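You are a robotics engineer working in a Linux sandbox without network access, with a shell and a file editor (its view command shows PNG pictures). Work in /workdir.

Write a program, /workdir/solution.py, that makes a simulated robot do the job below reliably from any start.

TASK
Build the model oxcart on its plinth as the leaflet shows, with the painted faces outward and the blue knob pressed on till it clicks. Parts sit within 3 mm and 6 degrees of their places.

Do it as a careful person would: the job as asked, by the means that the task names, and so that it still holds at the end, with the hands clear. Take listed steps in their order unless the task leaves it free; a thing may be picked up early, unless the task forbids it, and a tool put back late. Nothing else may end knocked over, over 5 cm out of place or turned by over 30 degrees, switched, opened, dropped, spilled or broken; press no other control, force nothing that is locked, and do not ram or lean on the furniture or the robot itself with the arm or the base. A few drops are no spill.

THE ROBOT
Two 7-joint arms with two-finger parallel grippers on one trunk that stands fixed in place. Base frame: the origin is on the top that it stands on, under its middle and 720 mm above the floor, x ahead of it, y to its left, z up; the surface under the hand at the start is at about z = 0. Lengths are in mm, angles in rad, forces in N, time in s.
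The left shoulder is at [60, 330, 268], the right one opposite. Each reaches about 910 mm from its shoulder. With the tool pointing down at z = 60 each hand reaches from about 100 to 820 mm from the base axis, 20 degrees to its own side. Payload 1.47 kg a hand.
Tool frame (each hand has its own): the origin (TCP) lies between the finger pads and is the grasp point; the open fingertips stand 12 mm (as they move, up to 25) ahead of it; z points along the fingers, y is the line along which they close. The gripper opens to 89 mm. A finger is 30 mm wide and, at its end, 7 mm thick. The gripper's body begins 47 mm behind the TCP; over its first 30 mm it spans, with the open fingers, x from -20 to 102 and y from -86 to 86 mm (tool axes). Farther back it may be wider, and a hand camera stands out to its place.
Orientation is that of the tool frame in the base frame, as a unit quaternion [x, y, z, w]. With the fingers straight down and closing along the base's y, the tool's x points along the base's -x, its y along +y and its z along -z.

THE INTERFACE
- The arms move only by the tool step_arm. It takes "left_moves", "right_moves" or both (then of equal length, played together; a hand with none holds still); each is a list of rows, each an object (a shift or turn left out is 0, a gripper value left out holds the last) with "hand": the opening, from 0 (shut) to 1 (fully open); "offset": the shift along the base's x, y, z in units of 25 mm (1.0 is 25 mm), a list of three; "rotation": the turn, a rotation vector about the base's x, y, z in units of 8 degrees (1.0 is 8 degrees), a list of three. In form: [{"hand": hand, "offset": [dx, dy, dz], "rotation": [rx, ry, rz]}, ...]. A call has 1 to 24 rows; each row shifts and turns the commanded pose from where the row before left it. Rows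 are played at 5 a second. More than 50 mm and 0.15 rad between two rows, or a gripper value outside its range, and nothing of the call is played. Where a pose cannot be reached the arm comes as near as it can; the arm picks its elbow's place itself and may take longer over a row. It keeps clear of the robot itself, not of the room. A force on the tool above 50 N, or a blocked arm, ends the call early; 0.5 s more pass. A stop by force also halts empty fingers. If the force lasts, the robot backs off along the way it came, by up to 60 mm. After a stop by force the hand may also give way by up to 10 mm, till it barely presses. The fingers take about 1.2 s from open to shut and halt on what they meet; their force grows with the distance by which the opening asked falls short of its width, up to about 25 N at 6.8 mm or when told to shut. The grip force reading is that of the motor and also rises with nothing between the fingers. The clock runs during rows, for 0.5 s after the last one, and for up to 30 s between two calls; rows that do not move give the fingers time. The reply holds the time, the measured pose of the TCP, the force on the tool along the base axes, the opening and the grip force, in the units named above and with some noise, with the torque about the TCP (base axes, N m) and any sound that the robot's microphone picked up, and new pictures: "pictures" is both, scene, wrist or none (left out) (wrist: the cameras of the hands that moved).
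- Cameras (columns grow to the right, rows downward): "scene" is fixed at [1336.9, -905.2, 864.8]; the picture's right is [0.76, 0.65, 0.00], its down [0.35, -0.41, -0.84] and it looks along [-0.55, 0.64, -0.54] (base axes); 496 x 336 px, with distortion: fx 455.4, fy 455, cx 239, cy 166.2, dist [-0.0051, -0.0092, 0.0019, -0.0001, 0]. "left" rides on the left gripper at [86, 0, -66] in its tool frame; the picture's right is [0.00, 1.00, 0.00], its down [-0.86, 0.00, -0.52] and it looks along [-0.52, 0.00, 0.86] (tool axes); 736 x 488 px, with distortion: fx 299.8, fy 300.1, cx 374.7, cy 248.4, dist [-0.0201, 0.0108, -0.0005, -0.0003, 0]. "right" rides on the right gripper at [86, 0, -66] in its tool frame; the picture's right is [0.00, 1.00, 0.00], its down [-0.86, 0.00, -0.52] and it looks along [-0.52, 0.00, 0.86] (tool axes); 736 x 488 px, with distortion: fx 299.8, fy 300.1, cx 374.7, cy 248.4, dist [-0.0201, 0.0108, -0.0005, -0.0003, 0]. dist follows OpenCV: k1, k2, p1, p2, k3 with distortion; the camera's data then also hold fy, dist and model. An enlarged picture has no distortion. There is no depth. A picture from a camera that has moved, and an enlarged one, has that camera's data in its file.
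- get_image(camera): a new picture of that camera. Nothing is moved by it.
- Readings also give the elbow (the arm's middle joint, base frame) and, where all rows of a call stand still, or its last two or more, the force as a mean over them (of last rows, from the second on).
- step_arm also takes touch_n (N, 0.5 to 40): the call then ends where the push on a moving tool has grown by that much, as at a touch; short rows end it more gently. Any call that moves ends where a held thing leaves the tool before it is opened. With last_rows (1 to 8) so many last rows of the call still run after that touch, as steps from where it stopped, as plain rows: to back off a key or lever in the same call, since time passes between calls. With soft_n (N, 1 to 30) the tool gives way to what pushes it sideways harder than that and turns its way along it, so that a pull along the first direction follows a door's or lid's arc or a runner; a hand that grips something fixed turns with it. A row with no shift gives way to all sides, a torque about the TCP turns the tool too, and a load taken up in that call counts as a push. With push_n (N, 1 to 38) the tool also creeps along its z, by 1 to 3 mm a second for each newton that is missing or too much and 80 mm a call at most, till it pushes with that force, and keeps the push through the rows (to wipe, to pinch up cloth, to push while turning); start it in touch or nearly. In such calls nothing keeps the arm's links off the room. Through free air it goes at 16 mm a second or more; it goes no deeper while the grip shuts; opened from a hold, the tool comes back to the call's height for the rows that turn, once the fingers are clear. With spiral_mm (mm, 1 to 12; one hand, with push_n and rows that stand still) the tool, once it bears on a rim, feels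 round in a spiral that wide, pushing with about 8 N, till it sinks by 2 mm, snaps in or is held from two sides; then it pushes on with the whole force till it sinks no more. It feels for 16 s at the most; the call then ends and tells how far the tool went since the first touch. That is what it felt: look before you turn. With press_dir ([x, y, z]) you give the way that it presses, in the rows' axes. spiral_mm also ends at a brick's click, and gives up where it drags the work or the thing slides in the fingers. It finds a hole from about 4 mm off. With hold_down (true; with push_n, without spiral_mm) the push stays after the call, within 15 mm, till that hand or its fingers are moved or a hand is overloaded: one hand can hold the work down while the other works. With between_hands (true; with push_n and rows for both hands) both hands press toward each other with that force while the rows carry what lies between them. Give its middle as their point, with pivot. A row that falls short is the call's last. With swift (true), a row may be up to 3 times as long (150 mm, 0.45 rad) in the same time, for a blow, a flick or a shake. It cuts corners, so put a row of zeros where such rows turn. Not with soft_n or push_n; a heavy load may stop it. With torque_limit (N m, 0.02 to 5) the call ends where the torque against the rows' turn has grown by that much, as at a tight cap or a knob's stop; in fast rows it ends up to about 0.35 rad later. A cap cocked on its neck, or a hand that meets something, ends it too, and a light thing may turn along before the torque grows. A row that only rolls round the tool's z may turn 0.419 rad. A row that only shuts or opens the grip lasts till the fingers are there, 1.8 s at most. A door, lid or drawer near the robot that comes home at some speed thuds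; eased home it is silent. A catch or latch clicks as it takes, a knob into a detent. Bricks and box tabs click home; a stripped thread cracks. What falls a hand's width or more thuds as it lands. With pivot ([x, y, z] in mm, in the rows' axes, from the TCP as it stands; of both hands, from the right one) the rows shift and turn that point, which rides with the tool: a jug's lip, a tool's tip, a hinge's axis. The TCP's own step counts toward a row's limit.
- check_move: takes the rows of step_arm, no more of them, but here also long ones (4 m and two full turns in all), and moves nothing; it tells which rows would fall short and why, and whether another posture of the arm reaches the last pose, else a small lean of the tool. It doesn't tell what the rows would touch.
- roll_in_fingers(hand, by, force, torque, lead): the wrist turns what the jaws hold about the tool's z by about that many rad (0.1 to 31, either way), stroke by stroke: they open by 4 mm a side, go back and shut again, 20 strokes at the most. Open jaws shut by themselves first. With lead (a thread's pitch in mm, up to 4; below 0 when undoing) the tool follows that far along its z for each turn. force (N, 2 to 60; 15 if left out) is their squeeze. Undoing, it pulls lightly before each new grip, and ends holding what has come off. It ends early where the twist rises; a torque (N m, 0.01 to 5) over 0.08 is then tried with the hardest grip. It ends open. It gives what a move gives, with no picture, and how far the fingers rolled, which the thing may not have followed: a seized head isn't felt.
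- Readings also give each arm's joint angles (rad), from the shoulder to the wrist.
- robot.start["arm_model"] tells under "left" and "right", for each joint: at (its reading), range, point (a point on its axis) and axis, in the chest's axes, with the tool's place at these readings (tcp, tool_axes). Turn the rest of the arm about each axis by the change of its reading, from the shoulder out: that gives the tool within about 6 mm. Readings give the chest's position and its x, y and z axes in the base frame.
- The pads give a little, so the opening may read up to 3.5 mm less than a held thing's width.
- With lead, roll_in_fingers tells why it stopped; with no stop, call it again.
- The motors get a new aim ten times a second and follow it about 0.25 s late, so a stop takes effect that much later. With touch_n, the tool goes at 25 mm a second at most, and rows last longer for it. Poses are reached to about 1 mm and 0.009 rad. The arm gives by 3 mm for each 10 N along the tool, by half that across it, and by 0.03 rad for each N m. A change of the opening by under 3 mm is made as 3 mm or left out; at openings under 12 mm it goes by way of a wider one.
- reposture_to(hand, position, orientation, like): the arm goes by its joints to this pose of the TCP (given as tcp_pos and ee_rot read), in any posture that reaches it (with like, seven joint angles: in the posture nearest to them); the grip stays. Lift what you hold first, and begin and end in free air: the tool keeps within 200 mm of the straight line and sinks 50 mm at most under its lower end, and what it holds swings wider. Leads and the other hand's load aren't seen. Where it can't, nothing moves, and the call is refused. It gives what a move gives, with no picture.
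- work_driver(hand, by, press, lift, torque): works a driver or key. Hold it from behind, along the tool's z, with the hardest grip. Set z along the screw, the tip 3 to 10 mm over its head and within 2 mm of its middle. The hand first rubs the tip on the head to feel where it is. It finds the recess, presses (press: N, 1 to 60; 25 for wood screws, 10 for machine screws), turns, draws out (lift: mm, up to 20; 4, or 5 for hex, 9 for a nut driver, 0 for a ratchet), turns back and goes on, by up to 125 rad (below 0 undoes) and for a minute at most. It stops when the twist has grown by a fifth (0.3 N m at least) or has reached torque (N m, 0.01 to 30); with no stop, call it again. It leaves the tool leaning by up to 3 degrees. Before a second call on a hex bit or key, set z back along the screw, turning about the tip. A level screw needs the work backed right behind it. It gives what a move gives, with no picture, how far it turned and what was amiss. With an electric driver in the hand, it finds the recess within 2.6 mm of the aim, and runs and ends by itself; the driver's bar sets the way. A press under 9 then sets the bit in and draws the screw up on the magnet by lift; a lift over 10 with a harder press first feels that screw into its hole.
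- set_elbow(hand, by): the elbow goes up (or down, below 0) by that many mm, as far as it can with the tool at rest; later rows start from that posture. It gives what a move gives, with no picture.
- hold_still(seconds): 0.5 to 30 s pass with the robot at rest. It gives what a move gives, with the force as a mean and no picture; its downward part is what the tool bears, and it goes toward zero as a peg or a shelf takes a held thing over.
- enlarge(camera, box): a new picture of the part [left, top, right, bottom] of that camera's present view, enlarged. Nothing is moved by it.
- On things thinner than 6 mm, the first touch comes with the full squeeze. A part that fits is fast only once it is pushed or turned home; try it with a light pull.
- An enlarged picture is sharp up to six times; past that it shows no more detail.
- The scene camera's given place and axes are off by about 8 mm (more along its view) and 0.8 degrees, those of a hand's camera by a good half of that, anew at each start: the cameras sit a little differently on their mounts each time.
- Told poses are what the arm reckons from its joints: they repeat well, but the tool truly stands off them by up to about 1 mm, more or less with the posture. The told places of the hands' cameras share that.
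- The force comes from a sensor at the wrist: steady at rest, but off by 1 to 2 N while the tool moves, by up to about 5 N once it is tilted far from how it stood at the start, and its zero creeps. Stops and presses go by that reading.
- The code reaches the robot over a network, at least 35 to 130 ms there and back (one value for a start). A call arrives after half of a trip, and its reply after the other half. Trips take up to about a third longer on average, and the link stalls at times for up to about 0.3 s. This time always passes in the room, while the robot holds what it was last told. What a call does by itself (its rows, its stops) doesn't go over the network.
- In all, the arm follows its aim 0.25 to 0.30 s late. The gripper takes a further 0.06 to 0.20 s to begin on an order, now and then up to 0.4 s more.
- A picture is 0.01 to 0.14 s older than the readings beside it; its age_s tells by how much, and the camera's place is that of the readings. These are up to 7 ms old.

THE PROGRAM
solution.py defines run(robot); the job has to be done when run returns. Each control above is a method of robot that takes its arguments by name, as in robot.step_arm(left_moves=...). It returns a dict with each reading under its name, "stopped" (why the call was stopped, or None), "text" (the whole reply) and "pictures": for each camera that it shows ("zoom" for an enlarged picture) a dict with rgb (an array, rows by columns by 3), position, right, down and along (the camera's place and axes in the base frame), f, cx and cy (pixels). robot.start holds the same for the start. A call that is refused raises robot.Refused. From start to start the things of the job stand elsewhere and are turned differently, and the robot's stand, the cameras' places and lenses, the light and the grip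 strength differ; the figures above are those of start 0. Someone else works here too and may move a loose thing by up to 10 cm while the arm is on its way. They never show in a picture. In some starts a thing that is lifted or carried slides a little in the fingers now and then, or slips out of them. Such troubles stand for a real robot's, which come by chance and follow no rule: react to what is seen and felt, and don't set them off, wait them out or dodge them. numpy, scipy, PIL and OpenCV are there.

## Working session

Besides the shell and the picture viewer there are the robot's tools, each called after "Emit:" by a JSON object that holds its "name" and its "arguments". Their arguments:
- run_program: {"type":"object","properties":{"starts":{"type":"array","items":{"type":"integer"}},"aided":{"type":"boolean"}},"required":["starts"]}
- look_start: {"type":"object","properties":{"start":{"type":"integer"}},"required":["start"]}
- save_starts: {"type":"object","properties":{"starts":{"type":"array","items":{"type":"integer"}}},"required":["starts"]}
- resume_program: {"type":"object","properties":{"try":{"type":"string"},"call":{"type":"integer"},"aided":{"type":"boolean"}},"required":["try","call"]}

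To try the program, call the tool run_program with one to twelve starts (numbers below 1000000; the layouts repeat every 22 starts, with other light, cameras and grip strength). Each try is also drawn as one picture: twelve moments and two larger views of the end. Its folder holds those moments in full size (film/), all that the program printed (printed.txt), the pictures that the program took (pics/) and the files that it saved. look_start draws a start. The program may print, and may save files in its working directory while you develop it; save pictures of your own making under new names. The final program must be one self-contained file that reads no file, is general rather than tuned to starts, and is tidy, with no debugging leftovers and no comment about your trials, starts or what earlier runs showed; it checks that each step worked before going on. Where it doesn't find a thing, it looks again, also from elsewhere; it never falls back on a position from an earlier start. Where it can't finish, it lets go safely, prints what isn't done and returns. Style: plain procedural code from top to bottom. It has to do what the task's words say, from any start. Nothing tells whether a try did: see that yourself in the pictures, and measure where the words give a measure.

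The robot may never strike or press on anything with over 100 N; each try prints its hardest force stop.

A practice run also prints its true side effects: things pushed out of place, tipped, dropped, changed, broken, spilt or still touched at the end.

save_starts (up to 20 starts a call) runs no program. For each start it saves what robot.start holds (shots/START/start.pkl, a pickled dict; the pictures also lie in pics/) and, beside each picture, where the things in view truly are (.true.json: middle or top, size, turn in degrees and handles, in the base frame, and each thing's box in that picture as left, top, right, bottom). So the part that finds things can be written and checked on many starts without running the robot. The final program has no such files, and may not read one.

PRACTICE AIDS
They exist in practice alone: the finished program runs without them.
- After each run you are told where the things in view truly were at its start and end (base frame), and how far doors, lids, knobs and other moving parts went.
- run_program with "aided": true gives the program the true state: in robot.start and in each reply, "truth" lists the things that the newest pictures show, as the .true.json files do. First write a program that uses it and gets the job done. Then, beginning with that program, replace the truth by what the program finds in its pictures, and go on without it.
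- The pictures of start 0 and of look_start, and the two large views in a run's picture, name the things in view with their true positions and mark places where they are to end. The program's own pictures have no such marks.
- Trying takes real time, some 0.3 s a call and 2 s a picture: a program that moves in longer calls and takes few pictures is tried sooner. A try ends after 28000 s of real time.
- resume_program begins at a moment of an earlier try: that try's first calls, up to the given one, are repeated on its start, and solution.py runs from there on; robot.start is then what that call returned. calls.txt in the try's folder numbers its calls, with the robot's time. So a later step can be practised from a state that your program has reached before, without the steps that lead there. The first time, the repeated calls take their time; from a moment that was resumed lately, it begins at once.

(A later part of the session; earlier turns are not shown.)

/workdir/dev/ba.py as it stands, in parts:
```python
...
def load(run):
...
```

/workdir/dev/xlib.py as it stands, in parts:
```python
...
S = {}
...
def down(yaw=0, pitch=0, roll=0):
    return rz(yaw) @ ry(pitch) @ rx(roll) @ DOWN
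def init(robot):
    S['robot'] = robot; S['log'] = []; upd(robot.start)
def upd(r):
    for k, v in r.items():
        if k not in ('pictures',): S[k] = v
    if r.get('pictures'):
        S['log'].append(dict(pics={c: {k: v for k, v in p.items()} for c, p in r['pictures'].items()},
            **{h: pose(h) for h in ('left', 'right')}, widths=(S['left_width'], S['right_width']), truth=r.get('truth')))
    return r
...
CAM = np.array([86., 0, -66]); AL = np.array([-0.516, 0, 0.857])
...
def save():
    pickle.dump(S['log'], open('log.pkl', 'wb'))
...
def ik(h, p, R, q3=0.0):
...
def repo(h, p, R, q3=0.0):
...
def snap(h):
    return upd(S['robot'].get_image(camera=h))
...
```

View /workdir/start0/pics/000_scene.png

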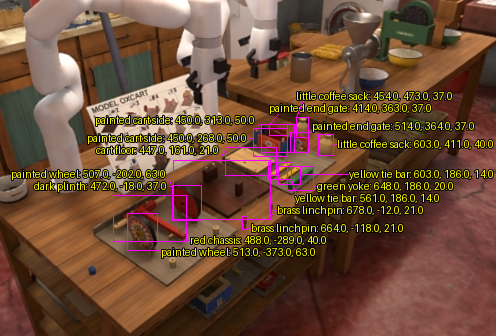

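```bash
cd /workdir; cat dev/lm.py dev/mont.py; sed -n 1,40p dev/ba.py; cat dev/ortho.py; cat dev/e2.py; cd dev; python3 - <<'E'
import pickle
L=pickle.load(open('/workdir/runs/004_start0/log.pkl','rb'))
for i,l in enumerate(L):
    for c,p in l['pics'].items(): print(i,c,p['rgb'].shape,[round(x) for x in p['position']],p['along'], end=' | ')
    print()
E
```

```text
import pickle,sys,glob
from PIL import Image, ImageDraw
from mont import mont
L=pickle.load(open(glob.glob(f'/workdir/runs/{sys.argv[1]}*/log.pkl')[0],'rb'))
ims=[]
for n in sys.argv[4:]:
    im=Image.fromarray(list(L[int(n)]['pics'].values())[0]['rgb']); ImageDraw.Draw(im).text((3,3),n,fill=(255,255,0)); ims.append(im)
mont(ims,int(sys.argv[2]),float(sys.argv[3]))
import sys
from PIL import Image, ImageDraw
def mont(files, cols=2, scale=1.0, out='/tmp/m.png'):
    ims=[Image.open(f).convert('RGB') if isinstance(f,str) else f for f in files]
    W=max(i.size[0] for i in ims); H=max(i.size[1] for i in ims)
    rows=(len(ims)+cols-1)//cols
    o=Image.new('RGB',(W*cols,H*rows))
    for i,im in enumerate(ims):
        o.paste(im,((i%cols)*W,(i//cols)*H))
        if isinstance(files[i],str): ImageDraw.Draw(o).text(((i%cols)*W+3,(i//cols)*H+3),files[i].split('/')[-1],fill=(255,255,0))
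    if scale!=1: o=o.resize((int(o.size[0]*scale),int(o.size[1]*scale)),Image.LANCZOS)
    o.save(out)
if __name__=='__main__':
    import glob
    run=sys.argv[1]; cols=int(sys.argv[2]); scale=float(sys.argv[3])
    fs=[]
    for n in sys.argv[4:]: fs+=sorted(glob.glob(f'/workdir/runs/{run}*/pics/{int(n):03d}_*.png'))
    mont(fs,cols,scale)
import numpy as np, cv2, pickle, sys
from scipy.spatial.transform import Rotation as Rot
from scipy.optimize import least_squares
from scipy.sparse import lil_matrix
np.set_printoptions(precision=3, suppress=True, linewidth=160)
def load(run):
    import glob
    L=pickle.load(open(glob.glob(f'/workdir/runs/{run}*/log.pkl')[0],'rb'))
    V=[]
    for i,l in enumerate(L):
        for c,p in l['pics'].items():
            if c=='scene': continue
            h=l.get('cam',c)
            if h=='zoom': continue
            V.append(dict(hand=h,zoom=c=='zoom',rgb=p['rgb'],p=np.array(p['position']),R=Rot.from_matrix(np.array([p['right'],p['down'],p['along']]).T).as_matrix(),
              K=np.array([[p['f'],0,p['cx']],[0,p.get('fy',p['f']),p['cy']],[0,0,1]]),dist=np.array(p.get('dist',np.zeros(5))),tool=l[h],i=i))
    return V
def rays(v,uv):
    n=cv2.undistortPoints(np.asarray(uv,float).reshape(-1,1,2),v['K'],v['dist']).reshape(-1,2)
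    return np.c_[n,np.ones(len(n))]
def feats(v):
    g=cv2.cvtColor(v['rgb'],cv2.COLOR_RGB2GRAY)
    k,d=cv2.SIFT_create(nfeatures=2500,contrastThreshold=0.015,enable_precise_upscale=True).detectAndCompute(g,None)
    v['uv']=np.array([a.pt for a in k]); v['des']=d; v['n']=rays(v,v['uv'])
def match(a,b):
    m=cv2.BFMatcher().knnMatch(a['des'],b['des'],k=2)
    ij=np.array([(x.queryIdx,x.trainIdx) for x,y in m if x.distance<0.75*y.distance]).reshape(-1,2)
    da=a['n'][ij[:,0]]@a['R'].T; db=b['n'][ij[:,1]]@b['R'].T
    t=b['p']-a['p']; c=np.cross(da,db); cn=np.linalg.norm(c,axis=1)
    s=np.einsum('ij,ij->i',np.cross(t,db),c)/cn**2; u=np.einsum('ij,ij->i',np.cross(t,da),c)/cn**2
    gap=np.abs(c@t)/cn
    ok=(s>100)&(u>100)&(s<1500)&(gap<12+0.02*s)
    return ij[ok]
def corr(v,x,dv=None):
    R=v['R']@Rot.from_rotvec(x[3:6]/1000).as_matrix(); p=v['p']+v['R']@x[:3]
    if dv is not None:
        R=Rot.from_rotvec(dv[3:]/1000).as_matrix()@R; p=p+dv[:3]
    return p,R
def calib(V,free=True,sp=0.4,sr=0.8):
    for v in V: feats(v)
import numpy as np, cv2, pickle
from PIL import Image
from mont import mont
V={v['i']:v for v in pickle.load(open('/tmp/V4.pkl','rb'))}
def proj(v,P):
    c=(P-v['pc'])@v['Rc']; x=c[...,0]/c[...,2]; y=c[...,1]/c[...,2]
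    k1,k2,p1,p2,k3=v['dist']; r=x*x+y*y; f=1+k1*r+k2*r*r
    xd=x*f+2*p1*x*y+p2*(r+2*x*x); yd=y*f+p1*(r+2*y*y)+2*p2*x*y
    return np.stack([v['K'][0,0]*xd+v['K'][0,2],v['K'][1,1]*yd+v['K'][1,2]],-1)
def ortho(i,o,ex,ey,xr,yr,s=6,step=10):
    v=V[i]; o,ex,ey=map(lambda a:np.array(a,float),(o,ex,ey))
    X,Y=np.meshgrid(np.arange(xr[0],xr[1],1/s),np.arange(yr[1],yr[0],-1/s))
    uv=proj(v,o+X[...,None]*ex+Y[...,None]*ey).astype(np.float32)
    im=cv2.remap(v['rgb'],uv[...,0],uv[...,1],cv2.INTER_CUBIC)
    g=im.copy()
    for x in range(int(np.ceil(xr[0]/step))*step,int(xr[1]),step):
        cv2.line(g,(int(round((x-xr[0])*s)),0),(int(round((x-xr[0])*s)),9999),(0,255,255),1)
    for y in range(int(np.ceil(yr[0]/step))*step,int(yr[1]),step):
        cv2.line(g,(0,int(round((yr[1]-y)*s))),(9999,int(round((yr[1]-y)*s))),(0,255,255),1)
    im=cv2.addWeighted(im,0.75,g,0.25,0)
    for x in range(int(np.ceil(xr[0]/step))*step,int(xr[1]),step): cv2.putText(im,str(x),(int((x-xr[0])*s)-8,10),0,0.35,(255,255,255))
    for y in range(int(np.ceil(yr[0]/step))*step,int(yr[1]),step): cv2.putText(im,str(y),(0,int((yr[1]-y)*s)+4),0,0.35,(255,255,255))
    cv2.putText(im,f'#{i}',(30,28),0,0.5,(255,255,0))
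    return Image.fromarray(im)
def tri(obs):
    A=np.zeros((3,3)); b=np.zeros(3); D=[]
    for i,uv in obs:
        v=V[i]; n=cv2.undistortPoints(np.array(uv,float).reshape(1,1,2),v['K'],v['dist']).ravel()
        d=v['Rc']@np.r_[n,1]; d/=np.linalg.norm(d); M=np.eye(3)-np.outer(d,d); A+=M; b+=M@v['pc']; D.append((M,v['pc']))
    P=np.linalg.solve(A,b); return P.round(1),np.round([np.linalg.norm(M@(P-p)) for M,p in D],1)
def axes(yaw):
    c,s=np.cos(np.radians(yaw)),np.sin(np.radians(yaw)); return np.array([c,s,0]),np.array([-s,c,0]),np.array([0,0,1.])
def run(robot):
    init(robot)
    r = repo('left', [400, 400, 330], down(90)); print(r['text'])
    pl = [455, -18, 40]
    for yaw, pitch in [(-20, 0), (-90, -15), (-160, -15), (-200, 10), (-270, -15)]:
        if rview('right', pl, 260, yaw, pitch): zoom('right', [455, -18, 50], 4); zoom('right', [580, -18, 30], 4)
    if rview('right', [670, -60, 20], 200, -60, -15): zoom('right', [664, -118, 20], 5); zoom('right', [678, -12, 20], 5)
    if rview('right', [664, -118, 20], 170, -20, -20): zoom('right', [664, -118, 20], 4)
    repo('right', [500, -100, 300], down(-90))
    # leaflet
    if rview('right', [200, -18, 130], 400, -180, -20):
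        zoom('right', [230, 100, 60], 6); zoom('right', [230, -18, 60], 6); zoom('right', [200, -18, 130], 2)
    ch = [470, -289, 40]
    for yaw, pitch in [(-30, -10), (-90, -25), (-135, -20), (-180, -15), (-240, -20), (-290, -25)]:
        if rview('right', ch, 300, yaw, pitch): zoom('right', [400, -289, 40], 2.5); zoom('right', [510, -373, 60], 3);  zoom('right', [510, -202, 60], 3); zoom('right', [580, -289, 40], 4)
    if rview('right', [490, -500, 10], 200, -180, -15): zoom('right', [490, -500, 10], 3)
    if rview('right', [490, -500, 10], 200, -45, -15): zoom('right', [490, -500, 10], 3)
    repo('right', [400, -400, 330], down(-90))
    for yaw, pitch in [(20, 10), (90, -25), (135, -20), (180, -20), (240, -20), (290, -25)]:
        if rview('left', [490, 250, 30], 300, yaw, pitch): zoom('left', [447, 161, 20], 2.5); zoom('left', [450, 290, 50], 2.5);  zoom('left', [470, 365, 40], 2.5); zoom('left', [603, 186, 20], 3); zoom('left', [454, 473, 37], 4)
    # the gripper seen by the other hand
    repo('left', [520, 50, 200], down(180))
    if rview('right', [520, 50, 260], 330, -270, -45):
        snap('scene')
    repo('left', [520, 50, 200], down(90))
    for w in (89, 60, 40, 20, 10, 0):
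        grip('left', w); print(w, S['left_width']); snap('right'); zoom('right', [520, 50, 220], 3); snap('left')
    grip('left', 89)
    save()
0 scene (336, 496, 3) [1337, -905, 865] [-0.5518  0.639  -0.5359] | 0 right (488, 736, 3) [375, -41, 408] [ 5.167e-01 -2.000e-04 -8.562e-01] | 0 left (488, 736, 3) [330, 263, 388] [ 5.159e-01 -4.000e-04 -8.567e-01] | 
1 right (488, 736, 3) [358, 19, 278] [ 0.4827 -0.1779 -0.8575] | 
2 zoom (486, 736, 3) [358, 19, 278] [ 0.4833 -0.1772 -0.8573] | 
3 zoom (486, 736, 3) [358, 19, 278] [ 0.4832 -0.1771 -0.8574] | 
4 right (488, 736, 3) [456, 146, 243] [-0.     -0.7215 -0.6924] | 
5 zoom (486, 736, 3) [456, 146, 243] [ 1.000e-04 -7.213e-01 -6.926e-01] | 
6 zoom (486, 736, 3) [456, 146, 243] [ 3.000e-04 -7.212e-01 -6.928e-01] | 
7 right (488, 736, 3) [608, 38, 243] [-0.6791 -0.2474 -0.691 ] | 
8 zoom (486, 736, 3) [608, 38, 243] [-0.6795 -0.2477 -0.6906] | 
9 zoom (486, 736, 3) [608, 38, 243] [-0.6793 -0.248  -0.6906] | 
10 right (488, 736, 3) [513, -38, 293] [-0.3408  0.1257 -0.9317] | 
11 zoom (486, 736, 3) [513, -38, 293] [-0.3413  0.1254 -0.9315] | 
12 zoom (486, 736, 3) [514, -38, 293] [-0.3415  0.1254 -0.9315] | 
13 right (488, 736, 3) [456, -180, 244] [-1.000e-04  7.215e-01 -6.925e-01] | 
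14 zoom (486, 736, 3) [456, -180, 244] [-0.001   0.721  -0.6929] | 
15 zoom (486, 736, 3) [456, -180, 244] [-0.0017  0.7207 -0.6932] | 
16 right (488, 736, 3) [608, 49, 176] [ 0.3585 -0.6256 -0.6929] | 
17 zoom (486, 736, 3) [608, 49, 176] [ 0.3583 -0.6257 -0.6929] | 
18 zoom (486, 736, 3) [608, 49, 176] [ 0.3582 -0.6257 -0.6929] | 
19 right (488, 736, 3) [554, -77, 143] [ 0.7311 -0.2663 -0.6281] | 
20 zoom (486, 736, 3) [554, -77, 143] [ 0.7307 -0.2669 -0.6283] | 
21 right (488, 736, 3) [476, -17, 419] [-7.794e-01  7.000e-04 -6.265e-01] | 
22 zoom (486, 736, 3) [476, -17, 419] [-7.795e-01  6.000e-04 -6.264e-01] | 
23 zoom (486, 736, 3) [476, -17, 419] [-7.795e-01  6.000e-04 -6.264e-01] | 
24 zoom (486, 736, 3) [477, -17, 419] [-7.795e-01  5.000e-04 -6.264e-01] | 
25 right (488, 736, 3) [326, -205, 290] [ 0.5699 -0.3286 -0.7532] | 
26 zoom (486, 736, 3) [326, -205, 290] [ 0.5698 -0.3288 -0.7532] | 
27 zoom (486, 736, 3) [326, -205, 290] [ 0.5697 -0.3289 -0.7532] | 
28 zoom (486, 736, 3) [326, -205, 290] [ 0.5697 -0.329  -0.7532] | 
29 zoom (486, 736, 3) [326, -205, 290] [ 0.5696 -0.3291 -0.7532] | 
30 right (488, 736, 3) [470, -63, 238] [ 0.0017 -0.8319 -0.5548] | 
31 zoom (486, 736, 3) [470, -63, 238] [ 0.0018 -0.8318 -0.5549] | 
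32 zoom (486, 736, 3) [470, -63, 238] [ 0.0018 -0.8317 -0.5551] | 
33 zoom (486, 736, 3) [470, -63, 238] [ 0.0019 -0.8317 -0.5551] | 
34 zoom (486, 736, 3) [470, -63, 238] [ 0.0019 -0.8317 -0.5552] | 
35 right (488, 736, 3) [617, -143, 257] [-0.5534 -0.5479 -0.6274] | 
36 zoom (486, 736, 3) [617, -143, 257] [-0.5526 -0.5487 -0.6274] | 
37 zoom (486, 736, 3) [617, -142, 257] [-0.5521 -0.5493 -0.6273] | 
38 zoom (486, 736, 3) [617, -142, 257] [-0.5515 -0.5499 -0.6273] | 
39 zoom (486, 736, 3) [617, -142, 257] [-0.5513 -0.5501 -0.6273] | 
40 right (488, 736, 3) [658, -288, 275] [-0.7199 -0.0011 -0.6941] | 
41 zoom (486, 736, 3) [658, -288, 275] [-0.7199 -0.0011 -0.6941] | 
42 zoom (486, 736, 3) [658, -288, 275] [-0.7199 -0.0011 -0.6941] | 
43 zoom (486, 736, 3) [658, -288, 275] [-0.7199 -0.0012 -0.6941] | 
44 zoom (486, 736, 3) [658, -288, 275] [-0.7199 -0.0012 -0.6941] | 
45 right (488, 736, 3) [574, -467, 257] [-0.3879  0.676  -0.6266] | 
46 zoom (486, 736, 3) [574, -467, 257] [-0.3884  0.6757 -0.6266] | 
47 zoom (486, 736, 3) [574, -467, 257] [-0.3888  0.6754 -0.6267] | 
48 zoom (486, 736, 3) [574, -467, 257] [-0.3891  0.6751 -0.6267] | 
49 zoom (486, 736, 3) [574, -467, 257] [-0.3893  0.6749 -0.6268] | 
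50 right (488, 736, 3) [393, -499, 238] [ 0.287   0.7807 -0.5551] | 
51 zoom (486, 736, 3) [393, -499, 238] [ 0.2852  0.7813 -0.5553] | 
52 zoom (486, 736, 3) [393, -499, 238] [ 0.2845  0.7814 -0.5554] | 
53 zoom (486, 736, 3) [393, -499, 238] [ 0.2842  0.7815 -0.5555] | 
54 zoom (486, 736, 3) [393, -499, 238] [ 0.284   0.7815 -0.5555] | 
55 right (488, 736, 3) [616, -499, 167] [-7.199e-01 -2.000e-04 -6.941e-01] | 
56 zoom (486, 736, 3) [616, -500, 167] [-7.20e-01 -2.00e-04 -6.94e-01] | 
57 right (488, 736, 3) [402, -410, 166] [ 0.5079 -0.5135 -0.6916] | 
58 zoom (486, 736, 3) [402, -411, 166] [ 0.5077 -0.5137 -0.6917] | 
59 left (488, 736, 3) [423, 227, 323] [ 0.3372  0.1235 -0.9333] | 
60 zoom (486, 736, 3) [423, 227, 323] [ 0.3371  0.1236 -0.9333] | 
61 zoom (486, 736, 3) [423, 227, 323] [ 0.3371  0.1236 -0.9333] | 
62 zoom (486, 736, 3) [423, 227, 323] [ 0.3372  0.1235 -0.9333] | 
63 zoom (486, 736, 3) [423, 227, 323] [ 0.3372  0.1235 -0.9333] | 
64 zoom (486, 736, 3) [423, 227, 323] [ 0.3372  0.1235 -0.9333] | 
65 left (488, 736, 3) [490, 26, 229] [-0.0015  0.8293 -0.5588] | 
66 zoom (486, 736, 3) [490, 26, 229] [-0.0014  0.8292 -0.559 ] | 
67 zoom (486, 736, 3) [490, 26, 229] [-0.0014  0.8292 -0.559 ] | 
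68 zoom (486, 736, 3) [490, 26, 229] [-0.0014  0.8291 -0.5591] | 
69 zoom (486, 736, 3) [490, 26, 229] [-0.0014  0.8291 -0.5591] | 
70 zoom (486, 736, 3) [490, 26, 229] [-0.0015  0.8292 -0.559 ] | 
71 left (488, 736, 3) [636, 105, 248] [-0.5493  0.5518 -0.6276] | 
72 zoom (486, 736, 3) [636, 105, 248] [-0.5502  0.5506 -0.6279] | 
73 zoom (486, 736, 3) [636, 105, 248] [-0.5507  0.5504 -0.6276] | 
74 zoom (486, 736, 3) [636, 105, 248] [-0.5506  0.5505 -0.6275] | 
75 zoom (486, 736, 3) [636, 105, 248] [-0.5505  0.5507 -0.6275] | 
76 zoom (486, 736, 3) [636, 105, 248] [-0.5504  0.5508 -0.6275] | 
77 left (488, 736, 3) [697, 252, 247] [-7.800e-01 -7.000e-04 -6.257e-01] | 
78 zoom (486, 736, 3) [697, 251, 248] [-7.794e-01  4.000e-04 -6.265e-01] | 
79 zoom (486, 736, 3) [697, 251, 248] [-0.7795  0.0009 -0.6264] | 
80 zoom (486, 736, 3) [697, 251, 248] [-0.7796  0.0012 -0.6263] | 
81 zoom (486, 736, 3) [697, 251, 248] [-0.7796  0.0013 -0.6262] | 
82 zoom (486, 736, 3) [697, 251, 248] [-0.7797  0.0014 -0.6262] | 
83 left (488, 736, 3) [594, 430, 247] [-0.3887 -0.6747 -0.6275] | 
84 zoom (486, 736, 3) [594, 430, 247] [-0.3886 -0.6747 -0.6275] | 
85 zoom (486, 736, 3) [594, 430, 247] [-0.3885 -0.6747 -0.6275] | 
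86 zoom (486, 736, 3) [594, 430, 247] [-0.3884 -0.6748 -0.6275] | 
87 zoom (486, 736, 3) [594, 430, 247] [-0.3884 -0.6748 -0.6275] | 
88 zoom (486, 736, 3) [594, 430, 247] [-0.3884 -0.6747 -0.6275] | 
89 left (488, 736, 3) [413, 462, 229] [ 0.2812 -0.7816 -0.5568] | 
90 zoom (486, 736, 3) [413, 462, 229] [ 0.2808 -0.7817 -0.5569] | 
91 zoom (486, 736, 3) [413, 462, 229] [ 0.2806 -0.7817 -0.557 ] | 
92 zoom (486, 736, 3) [414, 462, 229] [ 0.2803 -0.7818 -0.557 ] | 
93 zoom (486, 736, 3) [414, 462, 229] [ 0.2802 -0.7818 -0.5571] | 
94 zoom (486, 736, 3) [414, 462, 229] [ 0.2801 -0.7818 -0.5571] | 
95 right (488, 736, 3) [520, -257, 380] [ 4.000e-04  9.712e-01 -2.384e-01] | 
96 scene (336, 496, 3) [1337, -905, 865] [-0.5518  0.639  -0.5359] | 
97 right (488, 736, 3) [520, -257, 380] [ 1.000e-04  9.711e-01 -2.386e-01] | 
98 zoom (486, 736, 3) [520, -257, 380] [ 1.000e-04  9.711e-01 -2.386e-01] | 
99 left (488, 736, 3) [520, -37, 266] [-0.0013  0.5194 -0.8545] | 
100 right (488, 736, 3) [520, -257, 380] [ 1.000e-04  9.711e-01 -2.386e-01] | 
101 zoom (486, 736, 3) [520, -257, 380] [ 1.000e-04  9.711e-01 -2.386e-01] | 
102 left (488, 736, 3) [520, -37, 266] [-0.0012  0.5194 -0.8546] | 
103 right (488, 736, 3) [520, -257, 380] [ 2.000e-04  9.711e-01 -2.386e-01] | 
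104 zoom (486, 736, 3) [520, -257, 380] [ 1.000e-04  9.711e-01 -2.386e-01] | 
105 left (488, 736, 3) [520, -37, 266] [-0.0013  0.5193 -0.8546] | 
106 right (488, 736, 3) [520, -257, 380] [ 1.000e-04  9.711e-01 -2.386e-01] | 
107 zoom (486, 736, 3) [520, -257, 380] [ 1.000e-04  9.711e-01 -2.386e-01] | 
108 left (488, 736, 3) [520, -37, 266] [-0.0013  0.5193 -0.8546] | 
109 right (488, 736, 3) [520, -257, 380] [ 1.000e-04  9.711e-01 -2.386e-01] | 
110 zoom (486, 736, 3) [520, -257, 380] [ 1.000e-04  9.711e-01 -2.386e-01] | 
111 left (488, 736, 3) [520, -37, 266] [-0.0013  0.5193 -0.8546] | 
112 right (488, 736, 3) [520, -257, 380] [ 1.000e-04  9.711e-01 -2.386e-01] | 
113 zoom (486, 736, 3) [520, -257, 380] [ 2.000e-04  9.711e-01 -2.386e-01] | 
114 left (488, 736, 3) [520, -37, 266] [-0.0013  0.5193 -0.8546] | 
```

```bash
cd /workdir/dev; python3 lm.py 004 2 1 21 22 23 24; cp /tmp/m.png /tmp/m1.png; python3 lm.py 004 2 1 59 65 77 83; cp /tmp/m.png /tmp/m2.png; python3 lm.py 004 2 1 1 13 25 40; cp /tmp/m.png /tmp/m3.png
```

```text
(no output)
```

View /tmp/m1.png

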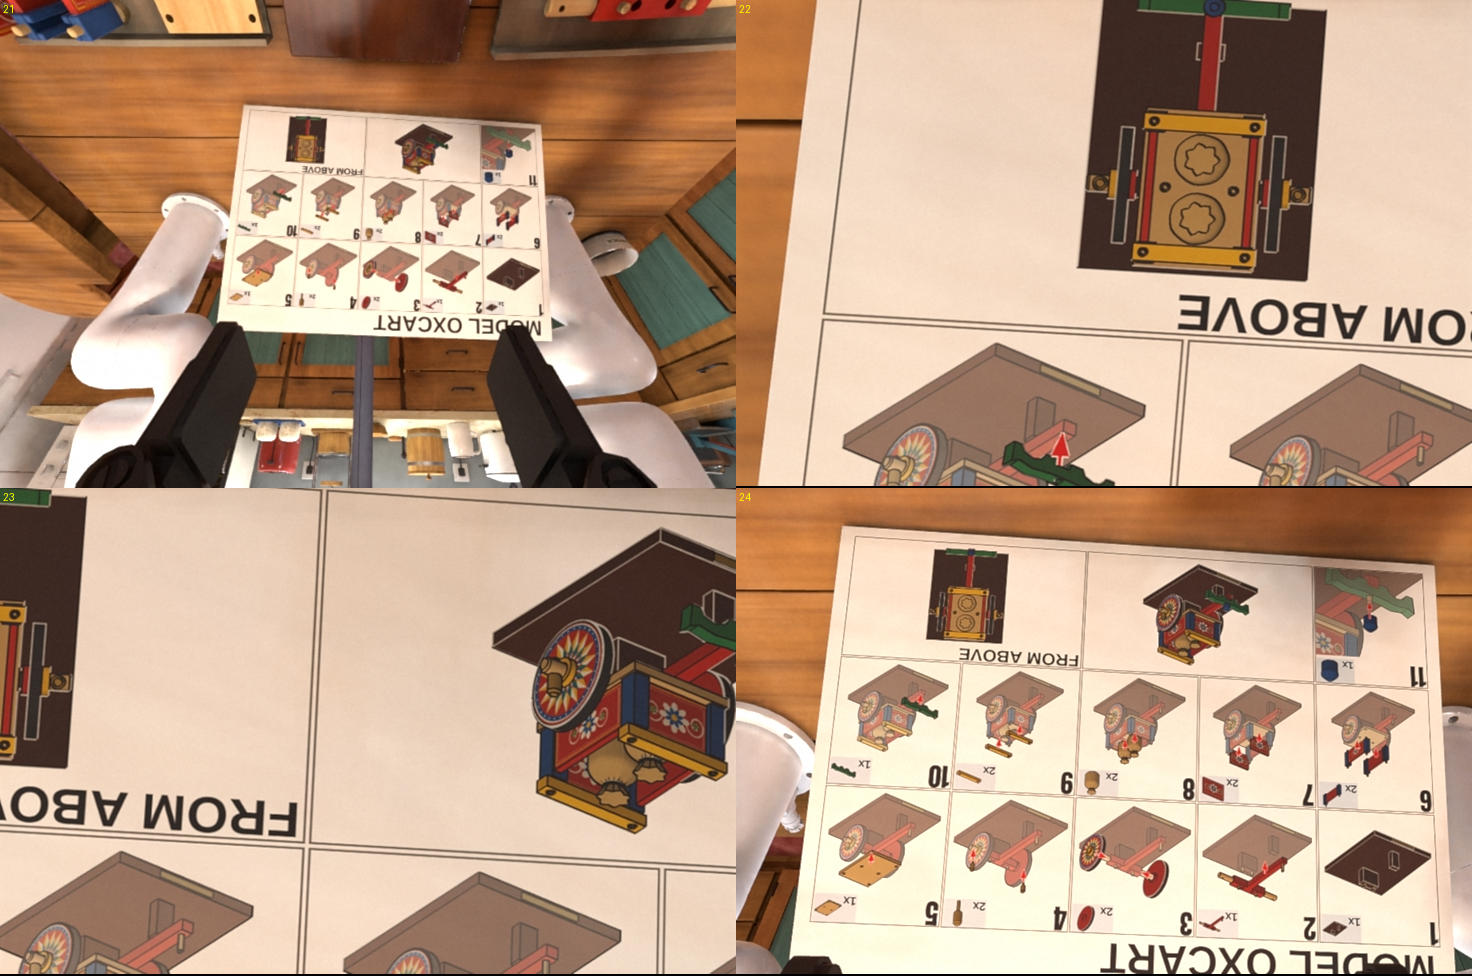

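View /tmp/m2.png

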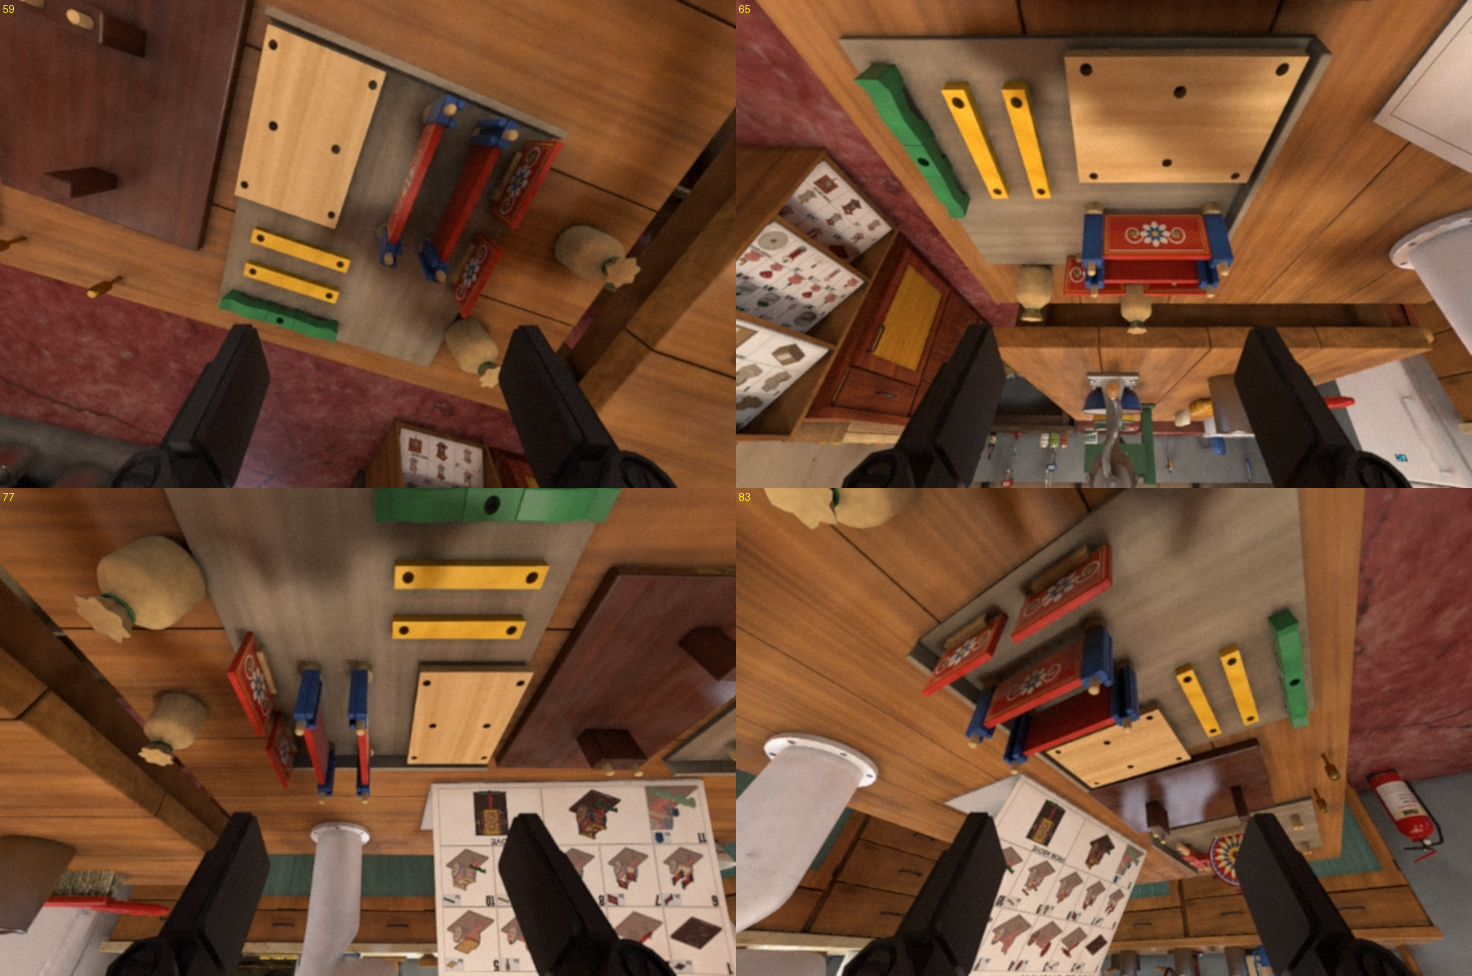

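View /tmp/m3.png

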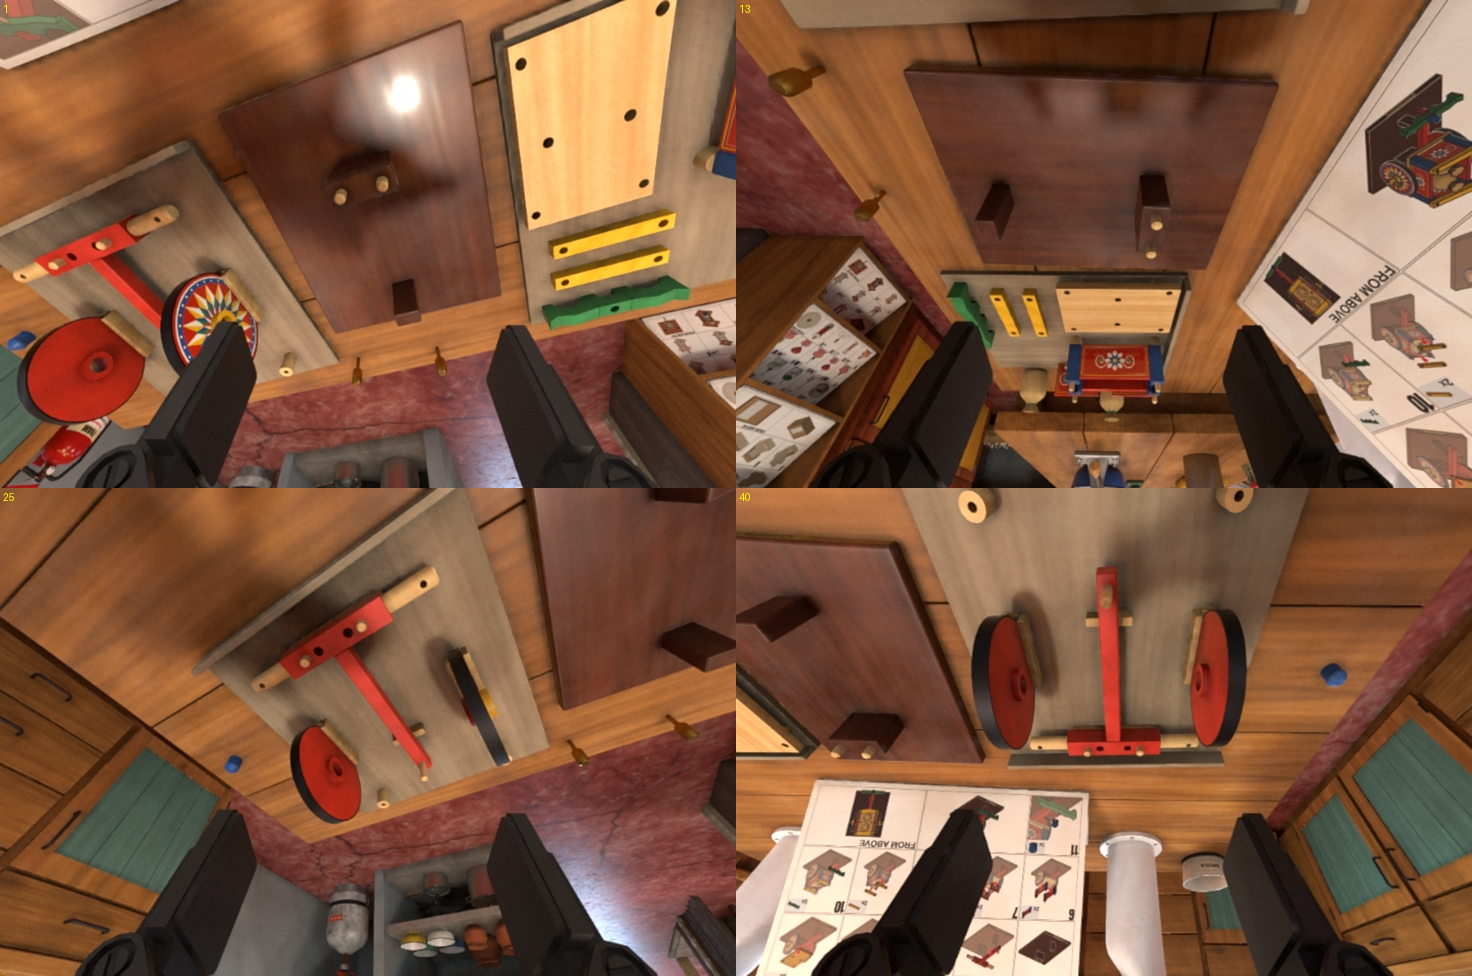

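```bash
cd /workdir/dev; cat > e4.py <<'E'
def run(robot):
    init(robot)
    repo('left', [380, 480, 330], down(90))
    for h, s in (('right', -1), ('left', 1)):
        for x, y, yaw, pitch, roll in [(470, 40, 40, 10, 0), (480, 250, 90, -10, 0), (500, 380, 35, 20, 0), (450, 380, 170, 0, 0), (500, 250, 270, -15, 0), (470, 60, 215, 5, 0)]:
            R = down(s * yaw, pitch, s * roll)
            p = np.array([x, s * y, 0.]) - R @ (CAM + 370 * np.array([-0.33, 0, 0.944]))
            if repo(h, p, R) is not None:
                upd(robot.hold_still(seconds=0.6)); snap(h)
        repo(h, [380, s * 480, 330], down(s * 90))
    save()
E
cat xlib.py e4.py > ../solution.py
python3 - <<'E'
import sys,pickle; sys.path.insert(0,'/workdir/dev')
from xlib import *
s=pickle.load(open('/workdir/shots/0/start.pkl','rb')); S.update(s)
print(s['arm_model']['right'])
for h, sg in (('right', -1), ('left', 1)):
    for x, y, yaw, pitch, roll in [(470, 40, 40, 10, 0), (480, 250, 90, -10, 0), (500, 380, 35, 20, 0), (450, 380, 170, 0, 0), (500, 250, 270, -15, 0), (470, 60, 215, 5, 0)]:
        R = down(sg * yaw, pitch, sg * roll)
        p = np.array([x, sg * y, 0.]) - R @ (CAM + 370 * np.array([-0.33, 0, 0.944]))
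        print(h,p,p+R@CAM,ik(h,p,R))
E
```

```text
{'at': [0.49777, 0.05323, 0.13038, 1.65195, -0.00698, 1.43623, -2.51275], 'range': [[-3.05433, 3.05433], [-2.02458, 2.05949], [-3.05433, 3.05433], [-0.05236, 3.15905], [-3.05433, 3.05433], [-1.65806, 3.10669], [-3.05433, 3.05433]], 'point': [[60.0, -330.0, 0.0], [60.0, -330.0, 0.0], [73.7, -322.6, 292.6], [116.1, -291.7, 289.9], [399.3, -86.4, 320.9], [399.3, -86.4, 320.9], [460.8, -41.7, 224.0]], 'axis': [[0.0, 0.0, 1.0], [-0.4774, 0.8787, 0.0], [0.0467, 0.0254, 0.9986], [-0.5875, 0.8092, 0.0069], [0.8014, 0.583, -0.1336], [-0.5882, 0.8087, 0.0001], [0.0004, 0.0004, -1.0]], 'slides': [False, False, False, False, False, False, False], 'tcp': [460.8, -41.6, 74.2], 'tool_axes': [[-1.0, -0.0001, -0.0004], [-0.0001, 1.0, 0.0004], [0.0004, 0.0004, -1.0]]}
right [480.45 -48.77 285.25] [424.35  -1.69 365.18] (array([ 0.52,  0.14,  0.  ,  1.7 ,  0.17,  1.36, -1.97]), np.True_)
right [ 480.   -165.26  272.71] [480.   -69.1  322.77] (array([ 0.45, -0.03,  0.  ,  1.94, -0.16,  1.31, -1.07]), np.True_)
right [ 551.58 -416.11  278.54] [ 503.87 -382.71  369.98] (array([-0.24,  0.37,  0.  ,  1.39,  0.13,  1.71, -2.77]), np.True_)
right [ 485.55 -373.73  283.28] [ 570.25 -358.8   349.28] (array([-0.1 , -0.17,  0.  ,  2.06, -0.  ,  1.25, -0.28]), np.True_)
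right [ 500.   -358.19  264.28] [ 500.   -458.34  305.78] (array([-0.19, -0.08,  0.  ,  2.04,  0.27,  1.25,  1.29]), np.True_)
right [479.23 -66.47 285.35] [ 544.7  -112.31  358.59] (array([ 0.6 ,  0.03,  0.  ,  1.85, -0.09,  1.23,  1.24]), np.True_)
left [480.45  48.77 285.25] [424.35   1.69 365.18] (array([ 0.52,  0.14,  0.  ,  1.7 ,  0.17,  1.36, -1.97]), np.True_)
left [480.   165.26 272.71] [480.    69.1  322.77] (array([ 0.45, -0.03,  0.  ,  1.94, -0.16,  1.31, -1.07]), np.True_)
left [551.58 416.11 278.54] [503.87 382.71 369.98] (array([-0.24,  0.37,  0.  ,  1.39,  0.13,  1.71, -2.77]), np.True_)
left [485.55 373.73 283.28] [570.25 358.8  349.28] (array([-0.1 , -0.17,  0.  ,  2.06, -0.  ,  1.25, -0.28]), np.True_)
left [500.   358.19 264.28] [500.   458.34 305.78] (array([-0.19, -0.08,  0.  ,  2.04,  0.27,  1.25,  1.28]), np.True_)
left [479.23  66.47 285.35] [544.7  112.31 358.59] (array([ 0.6 ,  0.03,  0.  ,  1.85, -0.09,  1.23,  1.24]), np.True_)
```

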